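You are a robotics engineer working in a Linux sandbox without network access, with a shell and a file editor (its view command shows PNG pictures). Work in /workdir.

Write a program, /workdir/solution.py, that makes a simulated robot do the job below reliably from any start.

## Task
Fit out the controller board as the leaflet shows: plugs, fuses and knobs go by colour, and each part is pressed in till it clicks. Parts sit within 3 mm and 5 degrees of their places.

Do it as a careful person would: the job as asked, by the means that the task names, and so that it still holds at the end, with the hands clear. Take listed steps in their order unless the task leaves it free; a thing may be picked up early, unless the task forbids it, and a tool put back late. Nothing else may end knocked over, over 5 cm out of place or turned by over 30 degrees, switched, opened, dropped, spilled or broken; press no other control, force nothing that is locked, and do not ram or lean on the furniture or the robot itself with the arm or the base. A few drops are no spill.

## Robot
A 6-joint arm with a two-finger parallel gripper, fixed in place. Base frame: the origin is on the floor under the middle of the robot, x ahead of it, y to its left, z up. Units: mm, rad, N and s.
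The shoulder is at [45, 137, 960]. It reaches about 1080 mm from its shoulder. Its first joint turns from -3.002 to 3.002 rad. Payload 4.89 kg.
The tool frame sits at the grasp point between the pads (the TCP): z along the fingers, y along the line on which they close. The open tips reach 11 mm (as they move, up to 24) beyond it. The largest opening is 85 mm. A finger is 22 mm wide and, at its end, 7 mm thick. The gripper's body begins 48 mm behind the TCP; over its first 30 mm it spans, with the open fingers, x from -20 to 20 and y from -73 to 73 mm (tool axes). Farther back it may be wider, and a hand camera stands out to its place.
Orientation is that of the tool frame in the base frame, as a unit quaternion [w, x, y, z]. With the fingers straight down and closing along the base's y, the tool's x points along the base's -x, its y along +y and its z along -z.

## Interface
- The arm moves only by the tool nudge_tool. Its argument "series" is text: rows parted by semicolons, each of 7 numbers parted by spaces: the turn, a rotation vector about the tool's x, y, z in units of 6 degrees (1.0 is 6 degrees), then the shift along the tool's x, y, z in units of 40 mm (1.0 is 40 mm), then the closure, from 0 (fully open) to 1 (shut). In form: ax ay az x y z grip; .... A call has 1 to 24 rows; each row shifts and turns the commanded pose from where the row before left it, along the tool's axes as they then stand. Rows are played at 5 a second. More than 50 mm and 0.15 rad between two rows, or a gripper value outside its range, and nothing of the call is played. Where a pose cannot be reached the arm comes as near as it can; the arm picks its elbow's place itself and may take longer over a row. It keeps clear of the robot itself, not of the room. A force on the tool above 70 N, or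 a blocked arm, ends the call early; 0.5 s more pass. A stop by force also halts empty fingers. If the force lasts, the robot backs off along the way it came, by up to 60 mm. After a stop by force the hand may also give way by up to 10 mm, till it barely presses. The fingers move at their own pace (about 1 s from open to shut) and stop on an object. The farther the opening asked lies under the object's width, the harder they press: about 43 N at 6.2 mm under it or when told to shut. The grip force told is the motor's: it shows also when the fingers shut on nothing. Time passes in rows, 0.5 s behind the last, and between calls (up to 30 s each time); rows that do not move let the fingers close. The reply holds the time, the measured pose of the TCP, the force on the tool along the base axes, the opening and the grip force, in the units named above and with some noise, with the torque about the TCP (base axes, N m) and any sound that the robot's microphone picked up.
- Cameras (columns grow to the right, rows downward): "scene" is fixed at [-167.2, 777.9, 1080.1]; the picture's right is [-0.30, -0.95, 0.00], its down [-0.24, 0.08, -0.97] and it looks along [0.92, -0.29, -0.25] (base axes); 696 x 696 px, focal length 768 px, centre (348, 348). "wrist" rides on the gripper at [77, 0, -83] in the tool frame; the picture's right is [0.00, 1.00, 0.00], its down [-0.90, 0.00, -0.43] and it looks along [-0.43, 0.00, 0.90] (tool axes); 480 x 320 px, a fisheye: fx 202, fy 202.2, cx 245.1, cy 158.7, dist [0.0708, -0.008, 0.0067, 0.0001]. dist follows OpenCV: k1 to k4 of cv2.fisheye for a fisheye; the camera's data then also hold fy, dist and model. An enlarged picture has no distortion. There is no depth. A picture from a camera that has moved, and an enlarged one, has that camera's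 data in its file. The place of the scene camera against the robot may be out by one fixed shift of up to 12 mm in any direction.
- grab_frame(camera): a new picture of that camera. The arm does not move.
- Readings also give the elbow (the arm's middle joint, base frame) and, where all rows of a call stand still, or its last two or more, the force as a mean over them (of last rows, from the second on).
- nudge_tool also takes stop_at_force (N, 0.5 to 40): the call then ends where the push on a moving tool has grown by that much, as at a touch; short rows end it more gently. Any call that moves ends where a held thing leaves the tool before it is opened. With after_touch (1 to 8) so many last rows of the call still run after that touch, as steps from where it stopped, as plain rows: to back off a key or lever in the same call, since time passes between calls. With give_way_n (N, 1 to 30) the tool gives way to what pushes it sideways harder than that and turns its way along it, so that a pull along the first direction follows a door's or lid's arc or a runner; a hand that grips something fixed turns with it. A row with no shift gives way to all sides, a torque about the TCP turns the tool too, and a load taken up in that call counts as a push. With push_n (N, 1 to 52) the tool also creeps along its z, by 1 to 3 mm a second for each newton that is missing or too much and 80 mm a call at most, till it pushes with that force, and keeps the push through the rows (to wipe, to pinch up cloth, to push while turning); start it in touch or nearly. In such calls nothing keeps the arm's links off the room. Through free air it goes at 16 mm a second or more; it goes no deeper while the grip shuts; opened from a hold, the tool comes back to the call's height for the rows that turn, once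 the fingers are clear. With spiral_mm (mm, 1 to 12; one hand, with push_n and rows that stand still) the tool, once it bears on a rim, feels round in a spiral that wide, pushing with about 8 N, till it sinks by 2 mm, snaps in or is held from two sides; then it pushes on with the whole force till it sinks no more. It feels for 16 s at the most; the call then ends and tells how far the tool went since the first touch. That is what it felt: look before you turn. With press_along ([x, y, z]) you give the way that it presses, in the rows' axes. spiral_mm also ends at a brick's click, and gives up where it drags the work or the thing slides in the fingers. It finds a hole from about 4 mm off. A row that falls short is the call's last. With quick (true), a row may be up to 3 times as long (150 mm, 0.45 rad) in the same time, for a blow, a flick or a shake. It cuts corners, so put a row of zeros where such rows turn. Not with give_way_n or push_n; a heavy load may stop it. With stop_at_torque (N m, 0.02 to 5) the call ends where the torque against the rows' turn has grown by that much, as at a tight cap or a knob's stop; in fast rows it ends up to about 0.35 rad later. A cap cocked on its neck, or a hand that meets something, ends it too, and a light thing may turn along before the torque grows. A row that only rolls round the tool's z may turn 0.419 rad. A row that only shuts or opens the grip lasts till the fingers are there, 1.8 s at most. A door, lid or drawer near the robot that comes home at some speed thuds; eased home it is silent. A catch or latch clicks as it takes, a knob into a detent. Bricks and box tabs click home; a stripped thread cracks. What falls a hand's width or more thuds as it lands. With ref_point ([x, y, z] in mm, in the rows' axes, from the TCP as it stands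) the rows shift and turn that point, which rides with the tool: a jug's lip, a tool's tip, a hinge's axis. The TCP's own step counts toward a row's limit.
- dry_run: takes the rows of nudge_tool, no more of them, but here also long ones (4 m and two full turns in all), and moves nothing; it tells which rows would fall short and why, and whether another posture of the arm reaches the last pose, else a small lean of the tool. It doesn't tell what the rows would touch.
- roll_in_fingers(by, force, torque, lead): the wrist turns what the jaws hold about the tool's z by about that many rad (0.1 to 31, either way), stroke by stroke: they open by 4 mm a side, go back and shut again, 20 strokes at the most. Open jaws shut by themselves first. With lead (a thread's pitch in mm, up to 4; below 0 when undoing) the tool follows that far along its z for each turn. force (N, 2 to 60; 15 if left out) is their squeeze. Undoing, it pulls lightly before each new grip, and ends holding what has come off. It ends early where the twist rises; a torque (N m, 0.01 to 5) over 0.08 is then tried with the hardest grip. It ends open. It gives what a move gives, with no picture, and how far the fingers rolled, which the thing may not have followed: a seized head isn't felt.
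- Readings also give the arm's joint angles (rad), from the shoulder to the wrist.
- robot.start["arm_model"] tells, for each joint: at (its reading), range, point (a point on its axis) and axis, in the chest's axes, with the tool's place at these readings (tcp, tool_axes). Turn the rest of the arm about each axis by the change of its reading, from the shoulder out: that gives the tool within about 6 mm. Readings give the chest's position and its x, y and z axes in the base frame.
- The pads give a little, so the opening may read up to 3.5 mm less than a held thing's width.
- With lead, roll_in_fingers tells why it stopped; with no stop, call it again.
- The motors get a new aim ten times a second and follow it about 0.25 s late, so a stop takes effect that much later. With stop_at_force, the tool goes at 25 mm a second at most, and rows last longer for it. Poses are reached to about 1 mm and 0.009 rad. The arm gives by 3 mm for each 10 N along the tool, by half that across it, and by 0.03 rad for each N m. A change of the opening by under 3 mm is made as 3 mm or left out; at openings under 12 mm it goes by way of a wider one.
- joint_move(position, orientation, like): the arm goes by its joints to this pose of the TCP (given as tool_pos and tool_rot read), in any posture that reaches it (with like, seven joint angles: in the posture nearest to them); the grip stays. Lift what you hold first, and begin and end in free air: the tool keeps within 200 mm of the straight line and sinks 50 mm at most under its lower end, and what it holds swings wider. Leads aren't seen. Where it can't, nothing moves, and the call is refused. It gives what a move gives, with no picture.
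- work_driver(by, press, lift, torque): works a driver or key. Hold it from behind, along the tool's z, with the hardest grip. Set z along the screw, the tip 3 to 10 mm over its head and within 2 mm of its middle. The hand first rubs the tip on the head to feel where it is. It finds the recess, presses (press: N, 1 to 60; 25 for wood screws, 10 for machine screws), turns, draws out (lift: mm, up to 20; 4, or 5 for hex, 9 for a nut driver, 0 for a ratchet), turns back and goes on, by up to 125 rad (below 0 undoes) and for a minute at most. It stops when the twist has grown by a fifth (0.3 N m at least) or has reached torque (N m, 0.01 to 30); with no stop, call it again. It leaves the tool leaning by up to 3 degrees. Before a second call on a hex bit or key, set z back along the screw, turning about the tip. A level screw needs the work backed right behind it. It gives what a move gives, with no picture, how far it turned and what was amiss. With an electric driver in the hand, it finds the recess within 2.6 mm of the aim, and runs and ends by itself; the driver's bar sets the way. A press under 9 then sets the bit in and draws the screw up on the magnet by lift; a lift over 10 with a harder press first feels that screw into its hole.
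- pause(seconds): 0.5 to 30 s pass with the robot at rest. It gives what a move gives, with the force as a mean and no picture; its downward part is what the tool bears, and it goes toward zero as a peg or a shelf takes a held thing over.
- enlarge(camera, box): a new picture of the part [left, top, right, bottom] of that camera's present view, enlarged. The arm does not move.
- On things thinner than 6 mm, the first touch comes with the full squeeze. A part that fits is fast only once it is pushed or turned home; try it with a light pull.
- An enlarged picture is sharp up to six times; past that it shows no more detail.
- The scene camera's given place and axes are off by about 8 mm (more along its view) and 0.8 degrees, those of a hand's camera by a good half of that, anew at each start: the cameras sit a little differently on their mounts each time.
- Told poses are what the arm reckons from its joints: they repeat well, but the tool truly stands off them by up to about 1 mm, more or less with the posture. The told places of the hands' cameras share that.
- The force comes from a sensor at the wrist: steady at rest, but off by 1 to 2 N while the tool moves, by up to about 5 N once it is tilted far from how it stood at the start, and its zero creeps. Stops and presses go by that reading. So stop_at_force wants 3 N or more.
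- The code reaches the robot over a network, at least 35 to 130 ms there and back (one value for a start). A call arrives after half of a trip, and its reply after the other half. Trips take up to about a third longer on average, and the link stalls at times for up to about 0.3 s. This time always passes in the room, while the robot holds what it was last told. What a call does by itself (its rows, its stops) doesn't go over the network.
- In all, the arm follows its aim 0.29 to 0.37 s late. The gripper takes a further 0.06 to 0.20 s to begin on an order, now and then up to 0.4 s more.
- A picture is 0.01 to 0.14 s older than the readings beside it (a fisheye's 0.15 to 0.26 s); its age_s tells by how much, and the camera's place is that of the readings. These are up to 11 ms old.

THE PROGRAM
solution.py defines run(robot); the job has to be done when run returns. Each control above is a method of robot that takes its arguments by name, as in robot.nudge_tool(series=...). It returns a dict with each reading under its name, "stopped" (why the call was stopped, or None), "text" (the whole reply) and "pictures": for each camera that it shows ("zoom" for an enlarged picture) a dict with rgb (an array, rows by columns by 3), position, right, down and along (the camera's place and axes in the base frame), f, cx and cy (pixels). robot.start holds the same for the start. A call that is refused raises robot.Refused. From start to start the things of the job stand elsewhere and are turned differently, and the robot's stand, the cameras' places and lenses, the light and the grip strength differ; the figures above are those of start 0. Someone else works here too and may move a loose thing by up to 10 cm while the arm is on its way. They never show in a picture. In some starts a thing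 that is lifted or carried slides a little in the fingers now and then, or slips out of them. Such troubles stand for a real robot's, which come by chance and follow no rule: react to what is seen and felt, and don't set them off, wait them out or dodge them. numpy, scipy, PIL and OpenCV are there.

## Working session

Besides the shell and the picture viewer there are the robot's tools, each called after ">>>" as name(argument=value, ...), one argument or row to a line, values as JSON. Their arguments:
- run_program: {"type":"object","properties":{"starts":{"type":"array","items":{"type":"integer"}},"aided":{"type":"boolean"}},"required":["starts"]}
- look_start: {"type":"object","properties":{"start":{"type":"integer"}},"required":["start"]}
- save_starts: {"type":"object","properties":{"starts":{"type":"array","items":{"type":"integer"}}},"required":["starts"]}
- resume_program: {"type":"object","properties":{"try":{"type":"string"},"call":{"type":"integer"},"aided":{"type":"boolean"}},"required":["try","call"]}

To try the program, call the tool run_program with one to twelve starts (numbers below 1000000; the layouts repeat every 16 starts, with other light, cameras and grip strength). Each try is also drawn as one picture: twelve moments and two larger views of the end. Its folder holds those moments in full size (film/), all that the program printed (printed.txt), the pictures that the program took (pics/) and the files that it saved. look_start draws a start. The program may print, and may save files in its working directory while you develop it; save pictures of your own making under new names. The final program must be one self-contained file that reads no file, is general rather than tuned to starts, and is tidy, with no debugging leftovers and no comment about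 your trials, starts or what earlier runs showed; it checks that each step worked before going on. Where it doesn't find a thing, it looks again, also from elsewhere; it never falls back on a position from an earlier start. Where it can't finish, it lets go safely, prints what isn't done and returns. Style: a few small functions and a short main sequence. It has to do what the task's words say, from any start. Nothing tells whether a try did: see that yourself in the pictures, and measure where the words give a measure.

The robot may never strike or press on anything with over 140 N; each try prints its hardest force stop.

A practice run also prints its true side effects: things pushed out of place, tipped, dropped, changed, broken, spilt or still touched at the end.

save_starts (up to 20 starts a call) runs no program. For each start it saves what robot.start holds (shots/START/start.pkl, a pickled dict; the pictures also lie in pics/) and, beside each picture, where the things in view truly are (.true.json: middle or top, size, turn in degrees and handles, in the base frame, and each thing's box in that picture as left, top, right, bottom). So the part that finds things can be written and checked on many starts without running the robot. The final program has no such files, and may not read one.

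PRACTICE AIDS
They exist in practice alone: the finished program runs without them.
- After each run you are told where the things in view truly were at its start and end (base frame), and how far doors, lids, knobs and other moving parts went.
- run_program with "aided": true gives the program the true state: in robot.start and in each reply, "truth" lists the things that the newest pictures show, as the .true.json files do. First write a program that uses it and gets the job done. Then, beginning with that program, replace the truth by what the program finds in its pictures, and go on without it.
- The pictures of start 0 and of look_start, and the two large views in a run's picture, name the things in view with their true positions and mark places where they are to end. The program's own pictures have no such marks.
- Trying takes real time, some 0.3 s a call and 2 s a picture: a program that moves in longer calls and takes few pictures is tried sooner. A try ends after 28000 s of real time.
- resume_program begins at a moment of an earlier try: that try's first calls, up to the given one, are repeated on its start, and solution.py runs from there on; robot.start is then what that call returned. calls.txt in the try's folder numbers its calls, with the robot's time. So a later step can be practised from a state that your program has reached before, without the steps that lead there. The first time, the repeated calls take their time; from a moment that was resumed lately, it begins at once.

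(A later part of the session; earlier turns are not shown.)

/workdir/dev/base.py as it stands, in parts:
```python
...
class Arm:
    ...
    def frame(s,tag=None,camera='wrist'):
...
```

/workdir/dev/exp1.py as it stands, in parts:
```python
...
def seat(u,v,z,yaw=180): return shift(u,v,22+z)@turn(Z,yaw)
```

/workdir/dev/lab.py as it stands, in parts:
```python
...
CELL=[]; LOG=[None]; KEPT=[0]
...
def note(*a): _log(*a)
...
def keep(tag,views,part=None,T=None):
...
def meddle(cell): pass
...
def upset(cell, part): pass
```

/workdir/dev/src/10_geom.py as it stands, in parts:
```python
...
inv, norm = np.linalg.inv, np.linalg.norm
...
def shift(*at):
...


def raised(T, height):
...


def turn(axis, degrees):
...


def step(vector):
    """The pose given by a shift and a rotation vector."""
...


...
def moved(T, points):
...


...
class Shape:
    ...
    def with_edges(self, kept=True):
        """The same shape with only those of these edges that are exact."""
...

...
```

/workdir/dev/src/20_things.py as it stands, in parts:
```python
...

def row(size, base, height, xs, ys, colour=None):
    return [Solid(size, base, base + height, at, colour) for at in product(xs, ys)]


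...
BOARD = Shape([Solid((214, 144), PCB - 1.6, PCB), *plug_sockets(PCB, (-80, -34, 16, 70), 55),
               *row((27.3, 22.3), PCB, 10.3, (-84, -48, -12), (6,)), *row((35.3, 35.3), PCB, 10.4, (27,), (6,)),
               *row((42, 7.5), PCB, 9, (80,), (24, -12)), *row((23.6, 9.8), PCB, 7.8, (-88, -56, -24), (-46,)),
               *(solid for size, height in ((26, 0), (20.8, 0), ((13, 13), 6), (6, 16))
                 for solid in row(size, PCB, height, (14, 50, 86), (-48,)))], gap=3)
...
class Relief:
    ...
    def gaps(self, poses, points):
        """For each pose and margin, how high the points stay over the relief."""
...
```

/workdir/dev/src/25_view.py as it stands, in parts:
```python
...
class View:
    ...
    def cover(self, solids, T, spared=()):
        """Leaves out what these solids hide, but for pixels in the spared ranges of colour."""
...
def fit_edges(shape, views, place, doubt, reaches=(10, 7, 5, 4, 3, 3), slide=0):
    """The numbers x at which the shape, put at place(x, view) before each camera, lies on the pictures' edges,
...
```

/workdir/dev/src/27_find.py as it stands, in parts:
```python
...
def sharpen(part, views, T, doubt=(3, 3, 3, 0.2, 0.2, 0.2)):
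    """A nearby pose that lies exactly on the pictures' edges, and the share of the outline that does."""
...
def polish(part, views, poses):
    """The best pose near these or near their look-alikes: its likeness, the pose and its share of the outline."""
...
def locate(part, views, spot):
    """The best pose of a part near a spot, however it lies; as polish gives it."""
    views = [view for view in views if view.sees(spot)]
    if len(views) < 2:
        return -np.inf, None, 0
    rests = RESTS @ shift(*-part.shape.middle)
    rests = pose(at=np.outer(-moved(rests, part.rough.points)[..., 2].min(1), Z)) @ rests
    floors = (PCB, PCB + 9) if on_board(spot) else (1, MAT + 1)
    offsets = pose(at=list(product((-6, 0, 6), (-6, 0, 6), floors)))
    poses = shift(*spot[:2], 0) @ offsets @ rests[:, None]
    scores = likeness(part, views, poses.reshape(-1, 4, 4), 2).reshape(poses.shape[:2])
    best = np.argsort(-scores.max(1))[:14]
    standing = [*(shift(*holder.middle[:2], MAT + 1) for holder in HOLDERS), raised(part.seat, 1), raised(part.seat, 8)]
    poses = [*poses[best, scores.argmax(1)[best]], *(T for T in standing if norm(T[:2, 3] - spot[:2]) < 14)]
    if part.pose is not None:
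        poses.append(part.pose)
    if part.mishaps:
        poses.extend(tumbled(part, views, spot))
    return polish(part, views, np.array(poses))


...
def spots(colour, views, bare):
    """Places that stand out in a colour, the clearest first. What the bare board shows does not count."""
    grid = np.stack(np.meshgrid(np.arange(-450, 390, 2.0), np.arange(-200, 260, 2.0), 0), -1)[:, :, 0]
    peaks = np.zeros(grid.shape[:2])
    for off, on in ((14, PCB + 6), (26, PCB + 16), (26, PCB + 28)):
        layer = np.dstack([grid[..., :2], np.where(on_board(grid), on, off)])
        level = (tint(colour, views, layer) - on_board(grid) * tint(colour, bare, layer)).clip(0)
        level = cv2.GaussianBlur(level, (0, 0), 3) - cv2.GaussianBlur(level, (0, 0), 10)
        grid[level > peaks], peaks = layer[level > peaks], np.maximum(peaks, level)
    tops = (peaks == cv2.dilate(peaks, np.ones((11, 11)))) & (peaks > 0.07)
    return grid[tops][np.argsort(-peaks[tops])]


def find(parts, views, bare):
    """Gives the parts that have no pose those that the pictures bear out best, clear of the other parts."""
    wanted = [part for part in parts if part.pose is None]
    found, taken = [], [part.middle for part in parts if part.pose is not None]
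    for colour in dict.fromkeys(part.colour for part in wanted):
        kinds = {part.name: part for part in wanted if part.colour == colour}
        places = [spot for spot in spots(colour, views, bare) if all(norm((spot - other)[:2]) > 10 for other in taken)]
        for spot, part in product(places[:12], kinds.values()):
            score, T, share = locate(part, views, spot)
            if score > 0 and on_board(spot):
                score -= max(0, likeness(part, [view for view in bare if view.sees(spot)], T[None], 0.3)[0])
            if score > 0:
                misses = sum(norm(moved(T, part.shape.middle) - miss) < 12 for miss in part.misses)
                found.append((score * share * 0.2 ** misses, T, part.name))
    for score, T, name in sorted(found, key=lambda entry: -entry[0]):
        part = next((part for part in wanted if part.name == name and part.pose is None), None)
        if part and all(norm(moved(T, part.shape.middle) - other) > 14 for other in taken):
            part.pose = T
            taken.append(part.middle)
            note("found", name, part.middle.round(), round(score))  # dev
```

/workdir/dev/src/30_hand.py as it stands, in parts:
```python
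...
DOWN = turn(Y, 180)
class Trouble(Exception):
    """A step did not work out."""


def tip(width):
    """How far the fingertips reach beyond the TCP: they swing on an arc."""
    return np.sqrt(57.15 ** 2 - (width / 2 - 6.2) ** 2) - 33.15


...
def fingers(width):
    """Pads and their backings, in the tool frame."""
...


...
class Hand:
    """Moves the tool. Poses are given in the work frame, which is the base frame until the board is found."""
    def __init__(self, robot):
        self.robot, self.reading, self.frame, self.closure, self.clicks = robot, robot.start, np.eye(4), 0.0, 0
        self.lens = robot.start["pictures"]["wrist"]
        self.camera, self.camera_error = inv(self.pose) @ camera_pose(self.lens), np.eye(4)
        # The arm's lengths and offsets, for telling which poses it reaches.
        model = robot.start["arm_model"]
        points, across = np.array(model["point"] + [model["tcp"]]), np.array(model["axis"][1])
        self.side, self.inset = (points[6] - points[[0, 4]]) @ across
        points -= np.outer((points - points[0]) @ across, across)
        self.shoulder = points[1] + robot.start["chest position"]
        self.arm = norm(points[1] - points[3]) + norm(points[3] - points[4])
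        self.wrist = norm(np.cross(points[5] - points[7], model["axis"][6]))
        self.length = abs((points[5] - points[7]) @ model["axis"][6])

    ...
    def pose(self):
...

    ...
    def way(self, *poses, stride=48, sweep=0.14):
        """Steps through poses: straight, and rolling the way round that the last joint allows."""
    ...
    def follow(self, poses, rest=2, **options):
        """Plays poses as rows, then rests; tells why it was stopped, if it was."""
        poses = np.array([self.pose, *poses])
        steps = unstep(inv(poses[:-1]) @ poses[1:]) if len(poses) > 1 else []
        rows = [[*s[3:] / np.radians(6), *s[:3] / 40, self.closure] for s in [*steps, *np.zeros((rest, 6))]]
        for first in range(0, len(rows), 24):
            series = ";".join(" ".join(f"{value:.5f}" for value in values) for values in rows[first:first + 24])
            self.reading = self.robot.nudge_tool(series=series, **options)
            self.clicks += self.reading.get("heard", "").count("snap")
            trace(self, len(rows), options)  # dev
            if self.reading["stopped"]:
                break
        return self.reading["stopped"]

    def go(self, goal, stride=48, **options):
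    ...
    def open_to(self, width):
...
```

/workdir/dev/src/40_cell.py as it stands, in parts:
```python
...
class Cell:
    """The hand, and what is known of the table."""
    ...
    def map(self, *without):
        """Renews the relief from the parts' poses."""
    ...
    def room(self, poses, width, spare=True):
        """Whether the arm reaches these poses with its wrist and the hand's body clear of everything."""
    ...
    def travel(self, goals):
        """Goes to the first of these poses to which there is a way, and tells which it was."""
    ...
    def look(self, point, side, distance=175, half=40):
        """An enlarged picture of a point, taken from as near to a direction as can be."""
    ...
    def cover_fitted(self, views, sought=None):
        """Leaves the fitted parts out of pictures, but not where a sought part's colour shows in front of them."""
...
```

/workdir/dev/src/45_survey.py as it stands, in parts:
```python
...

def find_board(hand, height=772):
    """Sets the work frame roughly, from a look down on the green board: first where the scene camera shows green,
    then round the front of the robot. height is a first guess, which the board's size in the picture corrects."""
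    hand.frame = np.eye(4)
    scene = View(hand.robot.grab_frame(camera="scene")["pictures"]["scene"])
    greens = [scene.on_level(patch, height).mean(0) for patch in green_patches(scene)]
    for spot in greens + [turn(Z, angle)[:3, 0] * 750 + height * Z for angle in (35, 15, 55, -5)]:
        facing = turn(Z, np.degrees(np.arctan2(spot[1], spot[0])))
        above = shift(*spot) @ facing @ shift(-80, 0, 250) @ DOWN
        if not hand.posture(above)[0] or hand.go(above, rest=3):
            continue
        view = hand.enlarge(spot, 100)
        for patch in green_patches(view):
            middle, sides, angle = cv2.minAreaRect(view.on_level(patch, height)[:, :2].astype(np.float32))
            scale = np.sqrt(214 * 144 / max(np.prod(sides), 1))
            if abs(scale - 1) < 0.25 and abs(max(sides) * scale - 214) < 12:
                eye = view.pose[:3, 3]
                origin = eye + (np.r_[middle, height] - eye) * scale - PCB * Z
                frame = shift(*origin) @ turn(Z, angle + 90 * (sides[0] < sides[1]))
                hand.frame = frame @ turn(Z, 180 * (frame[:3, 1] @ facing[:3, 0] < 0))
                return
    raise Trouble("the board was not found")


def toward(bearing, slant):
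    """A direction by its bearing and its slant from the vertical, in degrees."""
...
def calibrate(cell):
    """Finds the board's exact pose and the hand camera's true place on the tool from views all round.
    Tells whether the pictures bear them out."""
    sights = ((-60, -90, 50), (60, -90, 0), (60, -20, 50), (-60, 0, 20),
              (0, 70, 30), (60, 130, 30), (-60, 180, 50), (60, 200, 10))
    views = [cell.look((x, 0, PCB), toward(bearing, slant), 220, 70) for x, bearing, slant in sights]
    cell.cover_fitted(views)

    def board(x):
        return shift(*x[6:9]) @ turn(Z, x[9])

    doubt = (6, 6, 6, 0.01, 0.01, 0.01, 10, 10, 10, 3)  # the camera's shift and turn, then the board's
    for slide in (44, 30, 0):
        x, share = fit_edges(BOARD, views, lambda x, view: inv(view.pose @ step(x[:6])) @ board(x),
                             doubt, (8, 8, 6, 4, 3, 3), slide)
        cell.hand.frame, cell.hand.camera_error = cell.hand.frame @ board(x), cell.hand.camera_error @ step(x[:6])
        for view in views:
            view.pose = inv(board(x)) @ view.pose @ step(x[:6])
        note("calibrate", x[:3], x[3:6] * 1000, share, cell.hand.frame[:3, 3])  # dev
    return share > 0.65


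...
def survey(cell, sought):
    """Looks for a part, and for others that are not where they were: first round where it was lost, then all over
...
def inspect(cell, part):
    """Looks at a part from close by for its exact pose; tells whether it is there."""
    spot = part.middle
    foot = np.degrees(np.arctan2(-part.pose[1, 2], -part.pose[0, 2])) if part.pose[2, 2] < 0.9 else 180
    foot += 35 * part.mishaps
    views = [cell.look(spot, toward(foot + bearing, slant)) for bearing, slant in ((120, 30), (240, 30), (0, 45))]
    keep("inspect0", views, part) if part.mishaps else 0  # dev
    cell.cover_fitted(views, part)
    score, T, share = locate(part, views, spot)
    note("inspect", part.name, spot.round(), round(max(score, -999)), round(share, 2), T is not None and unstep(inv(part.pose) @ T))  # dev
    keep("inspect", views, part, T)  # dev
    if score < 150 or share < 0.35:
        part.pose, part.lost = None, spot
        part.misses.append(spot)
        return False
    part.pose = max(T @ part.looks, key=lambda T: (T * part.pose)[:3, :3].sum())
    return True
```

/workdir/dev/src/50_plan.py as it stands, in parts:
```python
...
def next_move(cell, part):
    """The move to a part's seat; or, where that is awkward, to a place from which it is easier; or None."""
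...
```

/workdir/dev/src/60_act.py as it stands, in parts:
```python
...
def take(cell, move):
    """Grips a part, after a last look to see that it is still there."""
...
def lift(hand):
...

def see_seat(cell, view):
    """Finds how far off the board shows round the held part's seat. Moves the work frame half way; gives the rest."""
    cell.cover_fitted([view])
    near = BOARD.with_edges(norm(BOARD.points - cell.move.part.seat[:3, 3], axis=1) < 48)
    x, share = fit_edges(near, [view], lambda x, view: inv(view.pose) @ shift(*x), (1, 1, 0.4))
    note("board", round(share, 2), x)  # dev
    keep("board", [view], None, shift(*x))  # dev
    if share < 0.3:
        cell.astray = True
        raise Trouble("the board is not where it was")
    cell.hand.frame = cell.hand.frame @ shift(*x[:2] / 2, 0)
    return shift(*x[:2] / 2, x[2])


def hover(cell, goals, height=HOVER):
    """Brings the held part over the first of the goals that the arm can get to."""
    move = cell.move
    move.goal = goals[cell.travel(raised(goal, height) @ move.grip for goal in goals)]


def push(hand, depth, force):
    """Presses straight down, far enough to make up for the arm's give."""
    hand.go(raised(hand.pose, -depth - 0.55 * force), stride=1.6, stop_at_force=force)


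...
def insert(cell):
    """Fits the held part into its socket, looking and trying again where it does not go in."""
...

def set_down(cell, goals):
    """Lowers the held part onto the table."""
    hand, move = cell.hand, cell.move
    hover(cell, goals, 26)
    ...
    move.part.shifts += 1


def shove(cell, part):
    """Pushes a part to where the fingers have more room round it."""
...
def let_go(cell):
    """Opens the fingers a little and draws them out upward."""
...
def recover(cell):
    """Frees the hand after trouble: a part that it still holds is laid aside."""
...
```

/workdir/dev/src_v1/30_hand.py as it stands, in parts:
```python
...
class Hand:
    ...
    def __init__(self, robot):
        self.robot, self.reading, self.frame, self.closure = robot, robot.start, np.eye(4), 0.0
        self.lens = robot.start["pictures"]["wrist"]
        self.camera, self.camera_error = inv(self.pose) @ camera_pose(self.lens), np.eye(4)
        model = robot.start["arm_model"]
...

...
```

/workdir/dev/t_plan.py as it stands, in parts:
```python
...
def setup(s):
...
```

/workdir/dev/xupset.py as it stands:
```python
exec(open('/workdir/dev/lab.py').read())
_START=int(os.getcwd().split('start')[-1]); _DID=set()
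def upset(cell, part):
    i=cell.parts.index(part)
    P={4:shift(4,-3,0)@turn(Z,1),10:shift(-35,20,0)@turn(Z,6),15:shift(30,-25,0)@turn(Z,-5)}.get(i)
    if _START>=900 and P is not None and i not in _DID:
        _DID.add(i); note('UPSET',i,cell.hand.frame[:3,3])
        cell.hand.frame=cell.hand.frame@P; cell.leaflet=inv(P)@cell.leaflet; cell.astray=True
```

View /tmp/m.png

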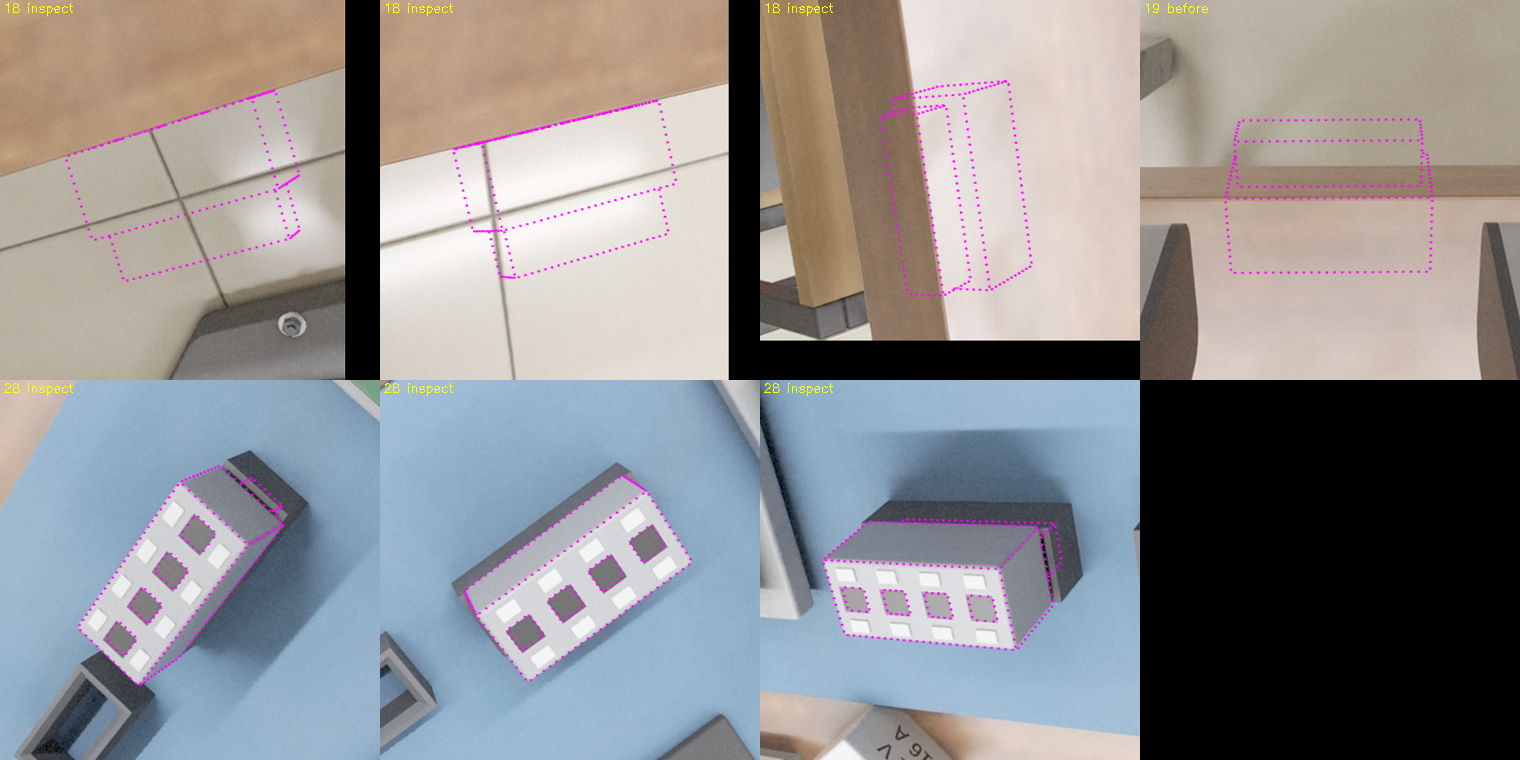

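```bash
cd /workdir/dev; export OMP_NUM_THREADS=1 OPENBLAS_NUM_THREADS=1; rm -rf src_v6; cp -r src src_v6
for d in ../runs/019_* ../runs/02[023]_*; do echo -n "$(awk '$1<100' $d/log.txt | grep -c calibrate):$(grep calibrate $d/log.txt | sed -n 1p | awk -F']' '{printf "%.2f",$3}') "; done; echo
cat > /tmp/edit2.py <<'E'
def sub(f,a,b):
    s=open('src/'+f).read(); assert s.count(a)==1,(f,a,s.count(a)); open('src/'+f,'w').write(s.replace(a,b))
sub('20_things.py','''def row(size''','''def on_table(points):
    return ((points[..., :2] > (-446, -194)) & (points[..., :2] < (374, 254))).all(-1)


def row(size''')
sub('27_find.py',"& (peaks > 0.07)","& (peaks > 0.07) & on_table(grid)")
sub('27_find.py',"places[:12]","places[:20]")
sub('27_find.py','''    return polish(part, views, np.array(poses))
''','''    score, T, share = polish(part, views, np.array(poses))
    return score if on_table(moved(T, part.shape.middle)) else -np.inf, T, share
''')
sub('30_hand.py','''    """A step did not work out."""
''','''    """A step did not work out."""


class Unsafe(Exception):
    """Going on could do harm."""
''')
sub('30_hand.py','''        self.robot, self.reading, self.frame, self.closure, self.clicks = robot, robot.start, np.eye(4), 0.0, 0
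''','''        self.robot, self.reading, self.frame, self.closure = robot, robot.start, np.eye(4), 0.0
        self.clicks, self.knocks = 0, 0  # how many it has heard, and how often it has run into something
''')
sub('30_hand.py','''            if self.reading["stopped"]:
                break
''','''            if self.reading["stopped"]:
                self.knocks += "passed its limit" in self.reading["stopped"]
                break
''')
f='45_survey.py'
sub(f,'''def find_board(hand, height=772):
    """Sets the work frame roughly, from a look down on the green board: first where the scene camera shows green,
    then round the front of the robot. height is a first guess, which the board's size in the picture corrects."""
''','''def find_board(hand, aside, height=772):
    """Sets the work frame roughly, from a look down on the green board: first where the scene camera shows green,
    then round the front of the robot. height is a first guess, which the board's size in the picture corrects.
    Tells whether it has seen the board."""
''')
sub(f,"shift(-80, 0, 250)","shift(-80, aside, 250)")
sub(f,'''                return
    raise Trouble("the board was not found")
''','''                return True
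    return False
''')
sub(f,'''    Tells whether the pictures bear them out."""''','''    Tells whether the pictures bear them out; if they do not, nothing is changed."""''')
sub(f,'''    for slide in (44, 30, 0):
''','''    frame, error = cell.hand.frame, cell.hand.camera_error
    for slide in (44, 30, 0):
''')
sub(f,'''        cell.hand.frame, cell.hand.camera_error = cell.hand.frame @ board(x), cell.hand.camera_error @ step(x[:6])
''','''        frame, error = frame @ board(x), error @ step(x[:6])
''')
sub(f,'''share, cell.hand.frame[:3, 3])  # dev
    return share > 0.65
''','''share, frame[:3, 3])  # dev
    if share > 0.65:
        cell.hand.frame, cell.hand.camera_error = frame, error
    return share > 0.65
''')
f='60_act.py'
sub(f,'''def see_seat(cell, view):
    """Finds how far off the board shows round the held part's seat. Moves the work frame half way; gives the rest."""
    cell.cover_fitted([view])
    near = BOARD.with_edges(norm(BOARD.points - cell.move.part.seat[:3, 3], axis=1) < 48)
    x, share = fit_edges(near, [view], lambda x, view: inv(view.pose) @ shift(*x), (1, 1, 0.4))
''','''def board_offset(cell, part, view):
    """How far off the board shows round a part's seat, and the share of its outline that is borne out."""
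    cell.cover_fitted([view])
    near = BOARD.with_edges(norm(BOARD.points - part.seat[:3, 3], axis=1) < 48)
    return fit_edges(near, [view], lambda x, view: inv(view.pose) @ shift(*x), (1, 1, 0.4))


def see_seat(cell, view):
    """Moves the work frame half way to where the board shows under the held part; gives the rest of the way."""
    x, share = board_offset(cell, cell.move.part, view)
''')
sub(f,'''def hover(cell''','''def see_height(cell, part):
    """How far a part in its socket stands over its seat, by a picture from the side."""
    view = cell.look(part.middle, toward(-90, 55))
    keep("height", [view], part, part.seat)  # dev
    starts = [raised(part.seat, height) for height in range(5)]
    fits = [sharpen(part, [view], T, (0.5, 0.5, 0.5, 0.01, 0.01, 0.01)) for T in starts]
    seen, share = max(fits, key=lambda fit: fit[1])
    view.cover(part.shape.solids, seen)
    off = (seen - part.seat)[:3, 3] - board_offset(cell, part, view)[0]
    note("height", part.name, round(share, 2), off, label(cell, part))  # dev
    sight = view.pose[:3, 3] - part.middle
    return off[2] - sight[2] * (off[:2] @ sight[:2]) / (sight[:2] @ sight[:2])


def hover(cell''')
sub(f,'''    """Presses straight down, far enough to make up for the arm's give."""
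    hand.go(raised(hand.pose, -depth - 0.55 * force), stride=1.6, stop_at_force=force)
''','''    """Presses straight down, far enough to make up for the arm's give. A hand that is stopped in the middle of a
    click goes back to where it was stopped and can draw the part out again, so it then presses once more."""
    for _ in range(3):
        clicks = hand.clicks
        stopped = hand.go(raised(hand.pose, -depth - 0.55 * force), stride=1.6, stop_at_force=force)
        if not stopped or hand.clicks == clicks:
            return
        depth, force = 2, min(force + 3, 40)
''')
sub(f,'''def set_down(''','''def press_on_top(cell, part):
    """Presses a part that stands in its socket home with the shut fingertips."""
    hand, top = cell.hand, part.rough.points[:, 2].max()
    poses = raised(part.pose, top + tip(0) + 6) @ turn(Z, (90, 270, 0, 180)) @ DOWN
    hand.open_to(0)
    cell.travel(raised(T, 12) for T in poses[cell.room(poses, 0)])
    hand.go(raised(hand.pose, -24), stride=2.5, stop_at_force=4)
    push(hand, 2, min(part.force + 8, 40))
    note("top", hand.pose[2, 3] - tip(0) - top - part.seat[2, 3], hand.reading.get("heard"))  # dev
    let_go(cell)


def set_down(''')
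sub(f,'''    poses = raised(part.pose, top + tip(0) + 6) @ turn''','''    poses = raised(part.seat, top + tip(0) + 6) @ turn''')
E
python3 /tmp/edit2.py
cat > src/90_run.py <<'E'
# ---------------------------------------------------------------- the job

def orient(cell):
    """Finds the board, or finds it again."""
    hand, old = cell.hand, cell.hand.frame
    for aside in (0, 40, -40, 80, -80):
        if find_board(hand, aside) and calibrate(cell):
            if cell.surveys:
                cell.leaflet = inv(hand.frame) @ old @ cell.leaflet
            cell.astray = False
            cell.map()
            return
    raise Unsafe("the board was not found")


def confirm(cell, part):
    """Counts a part as done if it shows no higher than its seat."""
    part.pose = part.seat
    cell.map()
    height = see_height(cell, part)
    part.pose, part.done = raised(part.seat, height), height < 0.9


def advance(cell, part):
    """Takes the next step with a part: finds it, fits it, or makes that easier."""
    upset(cell, part)  # dev
    if cell.astray:
        orient(cell)
    if part.pose is None or part.lost is not None or not inspect(cell, part):
        survey(cell, part)
    elif part.sunk:
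        press_on_top(cell, part)
        part.pose, part.done = part.seat, True
        see_height(cell, part)  # dev
    else:
        handle(cell, part)


def handle(cell, part):
    """Fits a loose part, or brings it to where it can be gripped better."""
    move = next_move(cell, part)
    note("move", part.name, move and (round(float(move.cost), 2), bool(move.fits), move.width, move.goal[:3, 3].round(), [round(np.degrees(np.arccos(-(T @ move.grip)[2, 2]))) for T in (move.start, move.goal)], round(float((move.goal @ move.grip)[2, 0]), 1)))  # dev
    if move is None or (move.cost > 2.3 and part.mishaps % 2):  # no grip, or a poor one that has just failed
        part.mishaps += 1
        shove(cell, part)
        return
    take(cell, move)
    lift(cell.hand)
    meddle(cell)  # dev
    if move.fits:
        insert(cell)
        unseat(cell)  # dev
        let_go(cell)
        confirm(cell, part)
    else:
        set_down(cell, [move.goal])
        let_go(cell)


def fit(cell, part):
    """Goes on with a part until it is in, or cannot be found, or will not go."""
    unseen = 0
    for _ in range(24):
        if part.done or unseen > 4:
            return
        try:
            advance(cell, part)
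        except (Trouble, cell.hand.robot.Refused) as trouble:
            print(f"{part.name}: {trouble}")
            note("TROUBLE", part.name, trouble)  # dev
            part.mishaps += 1
            recover(cell)
        if cell.hand.knocks > 2:
            raise Unsafe("the hand keeps running into something")
        unseen = unseen + 1 if part.pose is None else 0


def run(robot):
    cell = Cell(robot)
    CELL.append(cell)  # dev
    try:
        for part in 2 * cell.parts:  # a part that would not go gets a second turn at the end
            fit(cell, part)
    except Unsafe as reason:
        print(f"Stopped: {reason}.")
    cell.hand.go(raised(cell.hand.pose, 80))
    left = [part.name for part in cell.parts if not part.done]
    print("Not fitted: " + ", ".join(left) if left else "All parts are fitted.")
    print(cell.hand.reading["time_s"], time.process_time(), [part.mishaps for part in cell.parts], cell.surveys)  # dev
E
cat >> lab.py <<'E'
def unseat(cell): pass
def label(cell, part):
    t=LAST[0]
    if not t: return ''
    want=moved(cell.hand.frame@part.seat,part.shape.middle); things=t['things'] if isinstance(t,dict) else t
    c=min((np.array(x.get('centre',x.get('middle',[0,0,0]))) for x in things),key=lambda c:norm(c-want))
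    return 'true z %s'%c[2]
LAST=[None]
_enl=Hand.enlarge
def _enlarge(self,point,half):
    r=self.robot; orig=r.enlarge
    class P:
        def __getattr__(s,k): return getattr(r,k)
        def enlarge(s,**a):
            out=orig(**a); LAST[0]=out.get('truth'); return out
    self.robot=P()
    try: return _enl(self,point,half)
    finally: self.robot=r
Hand.enlarge=_enlarge
E
cat > xproud.py <<'E'
exec(open('/workdir/dev/xupset.py').read())
_PULLED=set()
def unseat(cell):
    part=cell.move.part; i=cell.parts.index(part)
    if (i+_START)%2==0 and i not in _PULLED:
        _PULLED.add(i); note('PULL',part.name)
        cell.hand.follow([],rest=2); cell.hand.go(raised(cell.hand.pose,[3.5,4.5,6][(i//2+_START//2)%3]),stride=1)
E
cat > /tmp/d.py <<'E'
exec(open('/workdir/dev/t_plan.py').read().split("if sys.argv[0]")[0])
for s in STARTS:
    cell=setup(s); out=''
    for p in cell.parts: p.pose=p.seat
    cell.map()
    for p in cell.parts:
        top=p.rough.points[:,2].max(); poses=raised(p.seat,top+tip(0)+6)@turn(Z,(90,270,0,180))@DOWN
        ok=cell.room(poses,0); out+=' '+''.join('x' if o else '.' for o in ok)
    print('%2d'%s,out)
for p in cell.parts:
    cell.map(p); top=p.rough.points[:,2].max(); poses=raised(p.seat,top+tip(0))@turn(Z,(90,0))@DOWN
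    print(p.name,cell.relief.gaps(poses,fingers(0).points)[:,2].round(),end='; ')
E
python3 /tmp/d.py
```

```text
3:0.87 3:0.82 3:0.82 3:0.87 3:0.88 3:0.87 3:0.86 3:0.85 3:0.88 3:0.86 3:0.84 3:0.87 3:0.83 3:0.81 3:0.85 3:0.81 3:0.84 3:0.89 3:0.88 3:0.86 3:0.80 3:0.86 3:0.46 3:0.86 3:0.81 
16  x.xx xxxx xxxx xxxx xxxx xxxx xxxx x.xx xxxx xxxx x.xx xxxx xxxx xxxx xxxx xxxx
33  x.xx x.xx xxxx xxxx xxxx x.xx x.xx x.xx xxxx xxxx x.xx x.xx x.xx xxxx xxxx xxxx
 2  x.xx xxxx xxxx xxxx xxxx xxxx xxxx x.xx xxxx xxxx xxxx xxxx xxxx xxxx xxxx xxxx
 3  xxxx xxxx xxxx xxxx xxxx xxxx xxxx xxxx xxxx xxxx xxxx xxxx xxxx xxxx xxxx xxxx
 4  x.xx x.xx xxxx xxxx xxxx xxxx x.xx x.xx xxxx xxxx x.xx x.xx xxxx xxxx xxxx xxxx
 5  x.xx xxxx xxxx xxxx xxxx xxxx xxxx x.xx xxxx xxxx x.xx xxxx xxxx xxxx xxxx xxxx
 6  x.xx x.xx x.xx xxxx x.xx x.xx x.xx x.xx xxxx xxxx x.xx x.xx x.xx x.xx xxxx xxxx
23  xxxx xxxx xxxx xxxx xxxx xxxx xxxx xxxx xxxx xxxx xxxx xxxx xxxx xxxx xxxx xxxx
 8  x.xx xxxx xxxx xxxx xxxx xxxx xxxx x.xx xxxx xxxx x.xx xxxx xxxx xxxx xxxx xxxx
 9  x.xx x.xx xxxx xxxx xxxx x.xx x.xx x.xx xxxx xxxx x.xx x.xx x.xx xxxx xxxx xxxx
10  x.xx xxxx xxxx xxxx xxxx xxxx xxxx x.xx xxxx xxxx x.xx xxxx xxxx xxxx xxxx xxxx
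11  xxxx xxxx xxxx xxxx xxxx xxxx xxxx xxxx xxxx xxxx xxxx xxxx xxxx xxxx xxxx xxxx
12  xxxx xxxx xxxx xxxx xxxx xxxx xxxx xxxx xxxx xxxx xxxx xxxx xxxx xxxx xxxx xxxx
13  xxxx xxxx xxxx xxxx xxxx xxxx xxxx xxxx xxxx xxxx xxxx xxxx xxxx xxxx xxxx xxxx
14  x.xx x.xx x.xx xxxx x.xx x.xx x.xx x.xx xxxx xxxx x.xx x.xx x.xx x.xx xxxx xxxx
15  x.xx xxxx xxxx xxxx xxxx xxxx xxxx x.xx xxxx xxxx x.xx xxxx xxxx xxxx xxxx xxxx
green plug [14. 14.]; orange plug [14. 14.]; blue plug [14. 14.]; grey plug [14. 14.]; copper transformer [19. 19.]; white relay [19. 19.]; white relay [19. 19.]; white relay [19. 19.]; purple card [30. 30.]; purple card [30. 30.]; red fuse [12. 12.]; blue fuse [12. 12.]; yellow fuse [12. 12.]; red knob [6. 6.]; white knob [6. 6.]; blue knob [6. 6.]; 
```

```bash
cd /workdir; ls dev dev/src runs | head -120; wc -l dev/src/*.py; cat dev/build.py; cat dev/lab.py; cat dev/xproud.py
```

```text
dev:
__pycache__
ba.py
base.py
build.py
cam.py
close0.pkl
close1.pkl
data.py
dims.py
exp1.py
fitdev.py
found0.pkl
found1.pkl
he0.npy
hold.py
kv.py
lab.py
meas.py
meas2.py
mont.py
poses0.pkl
prof.py
ref.py
ref0.pkl
ref1.pkl
rp.py
show.py
sock.py
solution_021.py
solution_v6.py
src
src_v1
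src_v2
src_v3
src_v4
src_v5
src_v6
stats.py
t_close.py
t_cross.py
t_find.py
t_hand.py
t_hand2.py
t_hand3.py
t_hand4.py
t_plan.py
t_seat.py
t_spread.py
v1.py
v2.py
v3.py
v4.py
v5.py
xbase.py
xdrop.py
xproud.py
xupset.py

dev/src:
00_doc.py
10_geom.py
20_things.py
25_view.py
27_find.py
30_hand.py
40_cell.py
45_survey.py
50_plan.py
60_act.py
90_run.py

runs:
002_start1
003_start0
004_start0
005_start0
006_start0
007_start0
007_start1
007_start20
007_start7
008_start1
008_start20
008_start37
008_start7
009_start0
010_start0
011_start0
011_start1
011_start37
011_start7
012_start16
012_start2
012_start23
012_start3
012_start33
012_start4
012_start5
012_start6
013_start10
013_start11
013_start12
013_start13
013_start14
013_start15
013_start8
013_start9
014_start0
014_start4
015_start100
015_start116
015_start20
015_start36
015_start4
015_start52
015_start68
015_start84
016_start4
017_start16
    6 dev/src/00_doc.py
  138 dev/src/10_geom.py
  138 dev/src/20_things.py
  135 dev/src/25_view.py
  144 dev/src/27_find.py
  135 dev/src/30_hand.py
   87 dev/src/40_cell.py
  129 dev/src/45_survey.py
  198 dev/src/50_plan.py
  227 dev/src/60_act.py
   89 dev/src/90_run.py
 1426 total
import glob,re
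out=[]
for f in sorted(glob.glob('/workdir/dev/src/*.py')):
    out.append(''.join(l for l in open(f) if not l.rstrip().endswith('# dev')).strip('\n'))
s='\n\n\n'.join(out)+'\n'
compile(s,'solution.py','exec')
open('/workdir/solution.py','w').write(s)
print(len(s.splitlines()),'lines; longest',max(map(len,s.splitlines())))
import sys,pickle,time,glob,os,json
sys.path.insert(0,'/workdir/dev')
for _f in sorted(glob.glob('/workdir/dev/src/*.py')): exec(compile(open(_f).read(),_f,'exec'))
np.set_printoptions(precision=2,suppress=True,linewidth=150)
def say(h,msg=''):
    r=h.reading; extra={k:v for k,v in r.items() if k in('heard',) or k.startswith('out of')}
    print(f"{r['time_s']:.1f} {msg} p={h.pose[:3,3]} F={inv(h.frame)[:3,:3]@r['wrist_force']} w={h.width} g={r['finger_force']} {(r['stopped'] or '')[:50]} {extra or ''}")
def pack(v): return dict(pose=v.pose,f=v.f,centre=v.centre,png=cv2.imencode('.png',v.rgb)[1],free=cv2.imencode('.png',v.free.astype(np.uint8))[1],tag=getattr(v,'tag',None))
def unpack(d):
    T=d['pose']; v=View(dict(right=T[:3,0],down=T[:3,1],along=T[:3,2],position=T[:3,3],f=d['f'],cx=d['centre'][0]+.5,cy=d['centre'][1]+.5,rgb=cv2.imdecode(d['png'],1)))
    v.free=cv2.imdecode(d['free'],0); v.tag=d['tag']; return v
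def draw(v,shape,T,crop=None,size=None,im=None,col=(255,0,255)):
    C=inv(v.pose)@T; P,D=shape.outline(inv(C)[:3,3]); im=v.rgb.copy() if im is None else im; uv=v.pixels(C,P)
    if crop:
        c=v.pixels(C,shape.middle); k=size/(2*crop); A=np.array([[k,0,size/2-k*c[0]],[0,k,size/2-k*c[1]]]); im=cv2.warpAffine(im,A,(size,size),flags=cv2.INTER_CUBIC); uv=uv*k+A[:,2]
    for p in np.clip(uv,-1e4,1e4): cv2.circle(im,tuple(int(q) for q in np.round(p*16)),10,col,-1,cv2.LINE_AA,4)
    return im
def truth(s): return json.load(open('/workdir/shots/%d/pics/000_scene.true.json'%(s%16)))['things']
CELL=[]; LOG=[None]; KEPT=[0]
def _log(*a):
    if not CELL: return
    if LOG[0] is None: LOG[0]=open('log.txt','w')
    print('%6.1f'%CELL[0].hand.reading['time_s'],*a,file=LOG[0],flush=True)
def note(*a): _log(*a)
def trace(h,n,options):
    r=h.reading; _log('      .',n,{k:v for k,v in options.items() if k!='press_along'} or '',h.pose[:3,3],'F',inv(h.frame)[:3,:3]@r['wrist_force'],'w',h.width,(r['stopped'] or '')[:70],{k:v for k,v in r.items() if k=='heard' or k.startswith('out of')} or '')
def keep(tag,views,part=None,T=None):
    if not CELL: return
    KEPT[0]+=1; c=CELL[0]; _log('      keep',KEPT[0],tag)
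    pickle.dump(dict(tag=tag,views=[pack(v) for v in views],part=part and c.parts.index(part),T=T,hand=c.hand.pose,frame=c.hand.frame,leaflet=c.leaflet,poses=[p.pose for p in c.parts],done=[p.done for p in c.parts]),open('k%03d.pkl'%KEPT[0],'wb'))
def meddle(cell): pass
import traceback
_Trouble_init=Trouble.__init__
def _ti(self,*a):
    Exception.__init__(self,*a); _log('   raised at',' < '.join(f.name for f in traceback.extract_stack()[-2:-7:-1]))
    if CELL and 'no way' in str(a[0]): keep('noway',[])
Trouble.__init__=_ti
def upset(cell, part): pass
def unseat(cell): pass
def label(cell, part):
    t=LAST[0]
    if not t: return ''
    want=moved(cell.hand.frame@part.seat,part.shape.middle); things=t['things'] if isinstance(t,dict) else t
    c=min((np.array(x.get('centre',x.get('middle',[0,0,0]))) for x in things),key=lambda c:norm(c-want))
    return 'true z %s'%c[2]
LAST=[None]
_enl=Hand.enlarge
def _enlarge(self,point,half):
    r=self.robot; orig=r.enlarge
    class P:
        def __getattr__(s,k): return getattr(r,k)
        def enlarge(s,**a):
            out=orig(**a); LAST[0]=out.get('truth'); return out
    self.robot=P()
    try: return _enl(self,point,half)
    finally: self.robot=r
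Hand.enlarge=_enlarge
exec(open('/workdir/dev/xupset.py').read())
_PULLED=set()
def unseat(cell):
    part=cell.move.part; i=cell.parts.index(part)
    if (i+_START)%2==0 and i not in _PULLED:
        _PULLED.add(i); note('PULL',part.name)
        cell.hand.follow([],rest=2); cell.hand.go(raised(cell.hand.pose,[3.5,4.5,6][(i//2+_START//2)%3]),stride=1)
```

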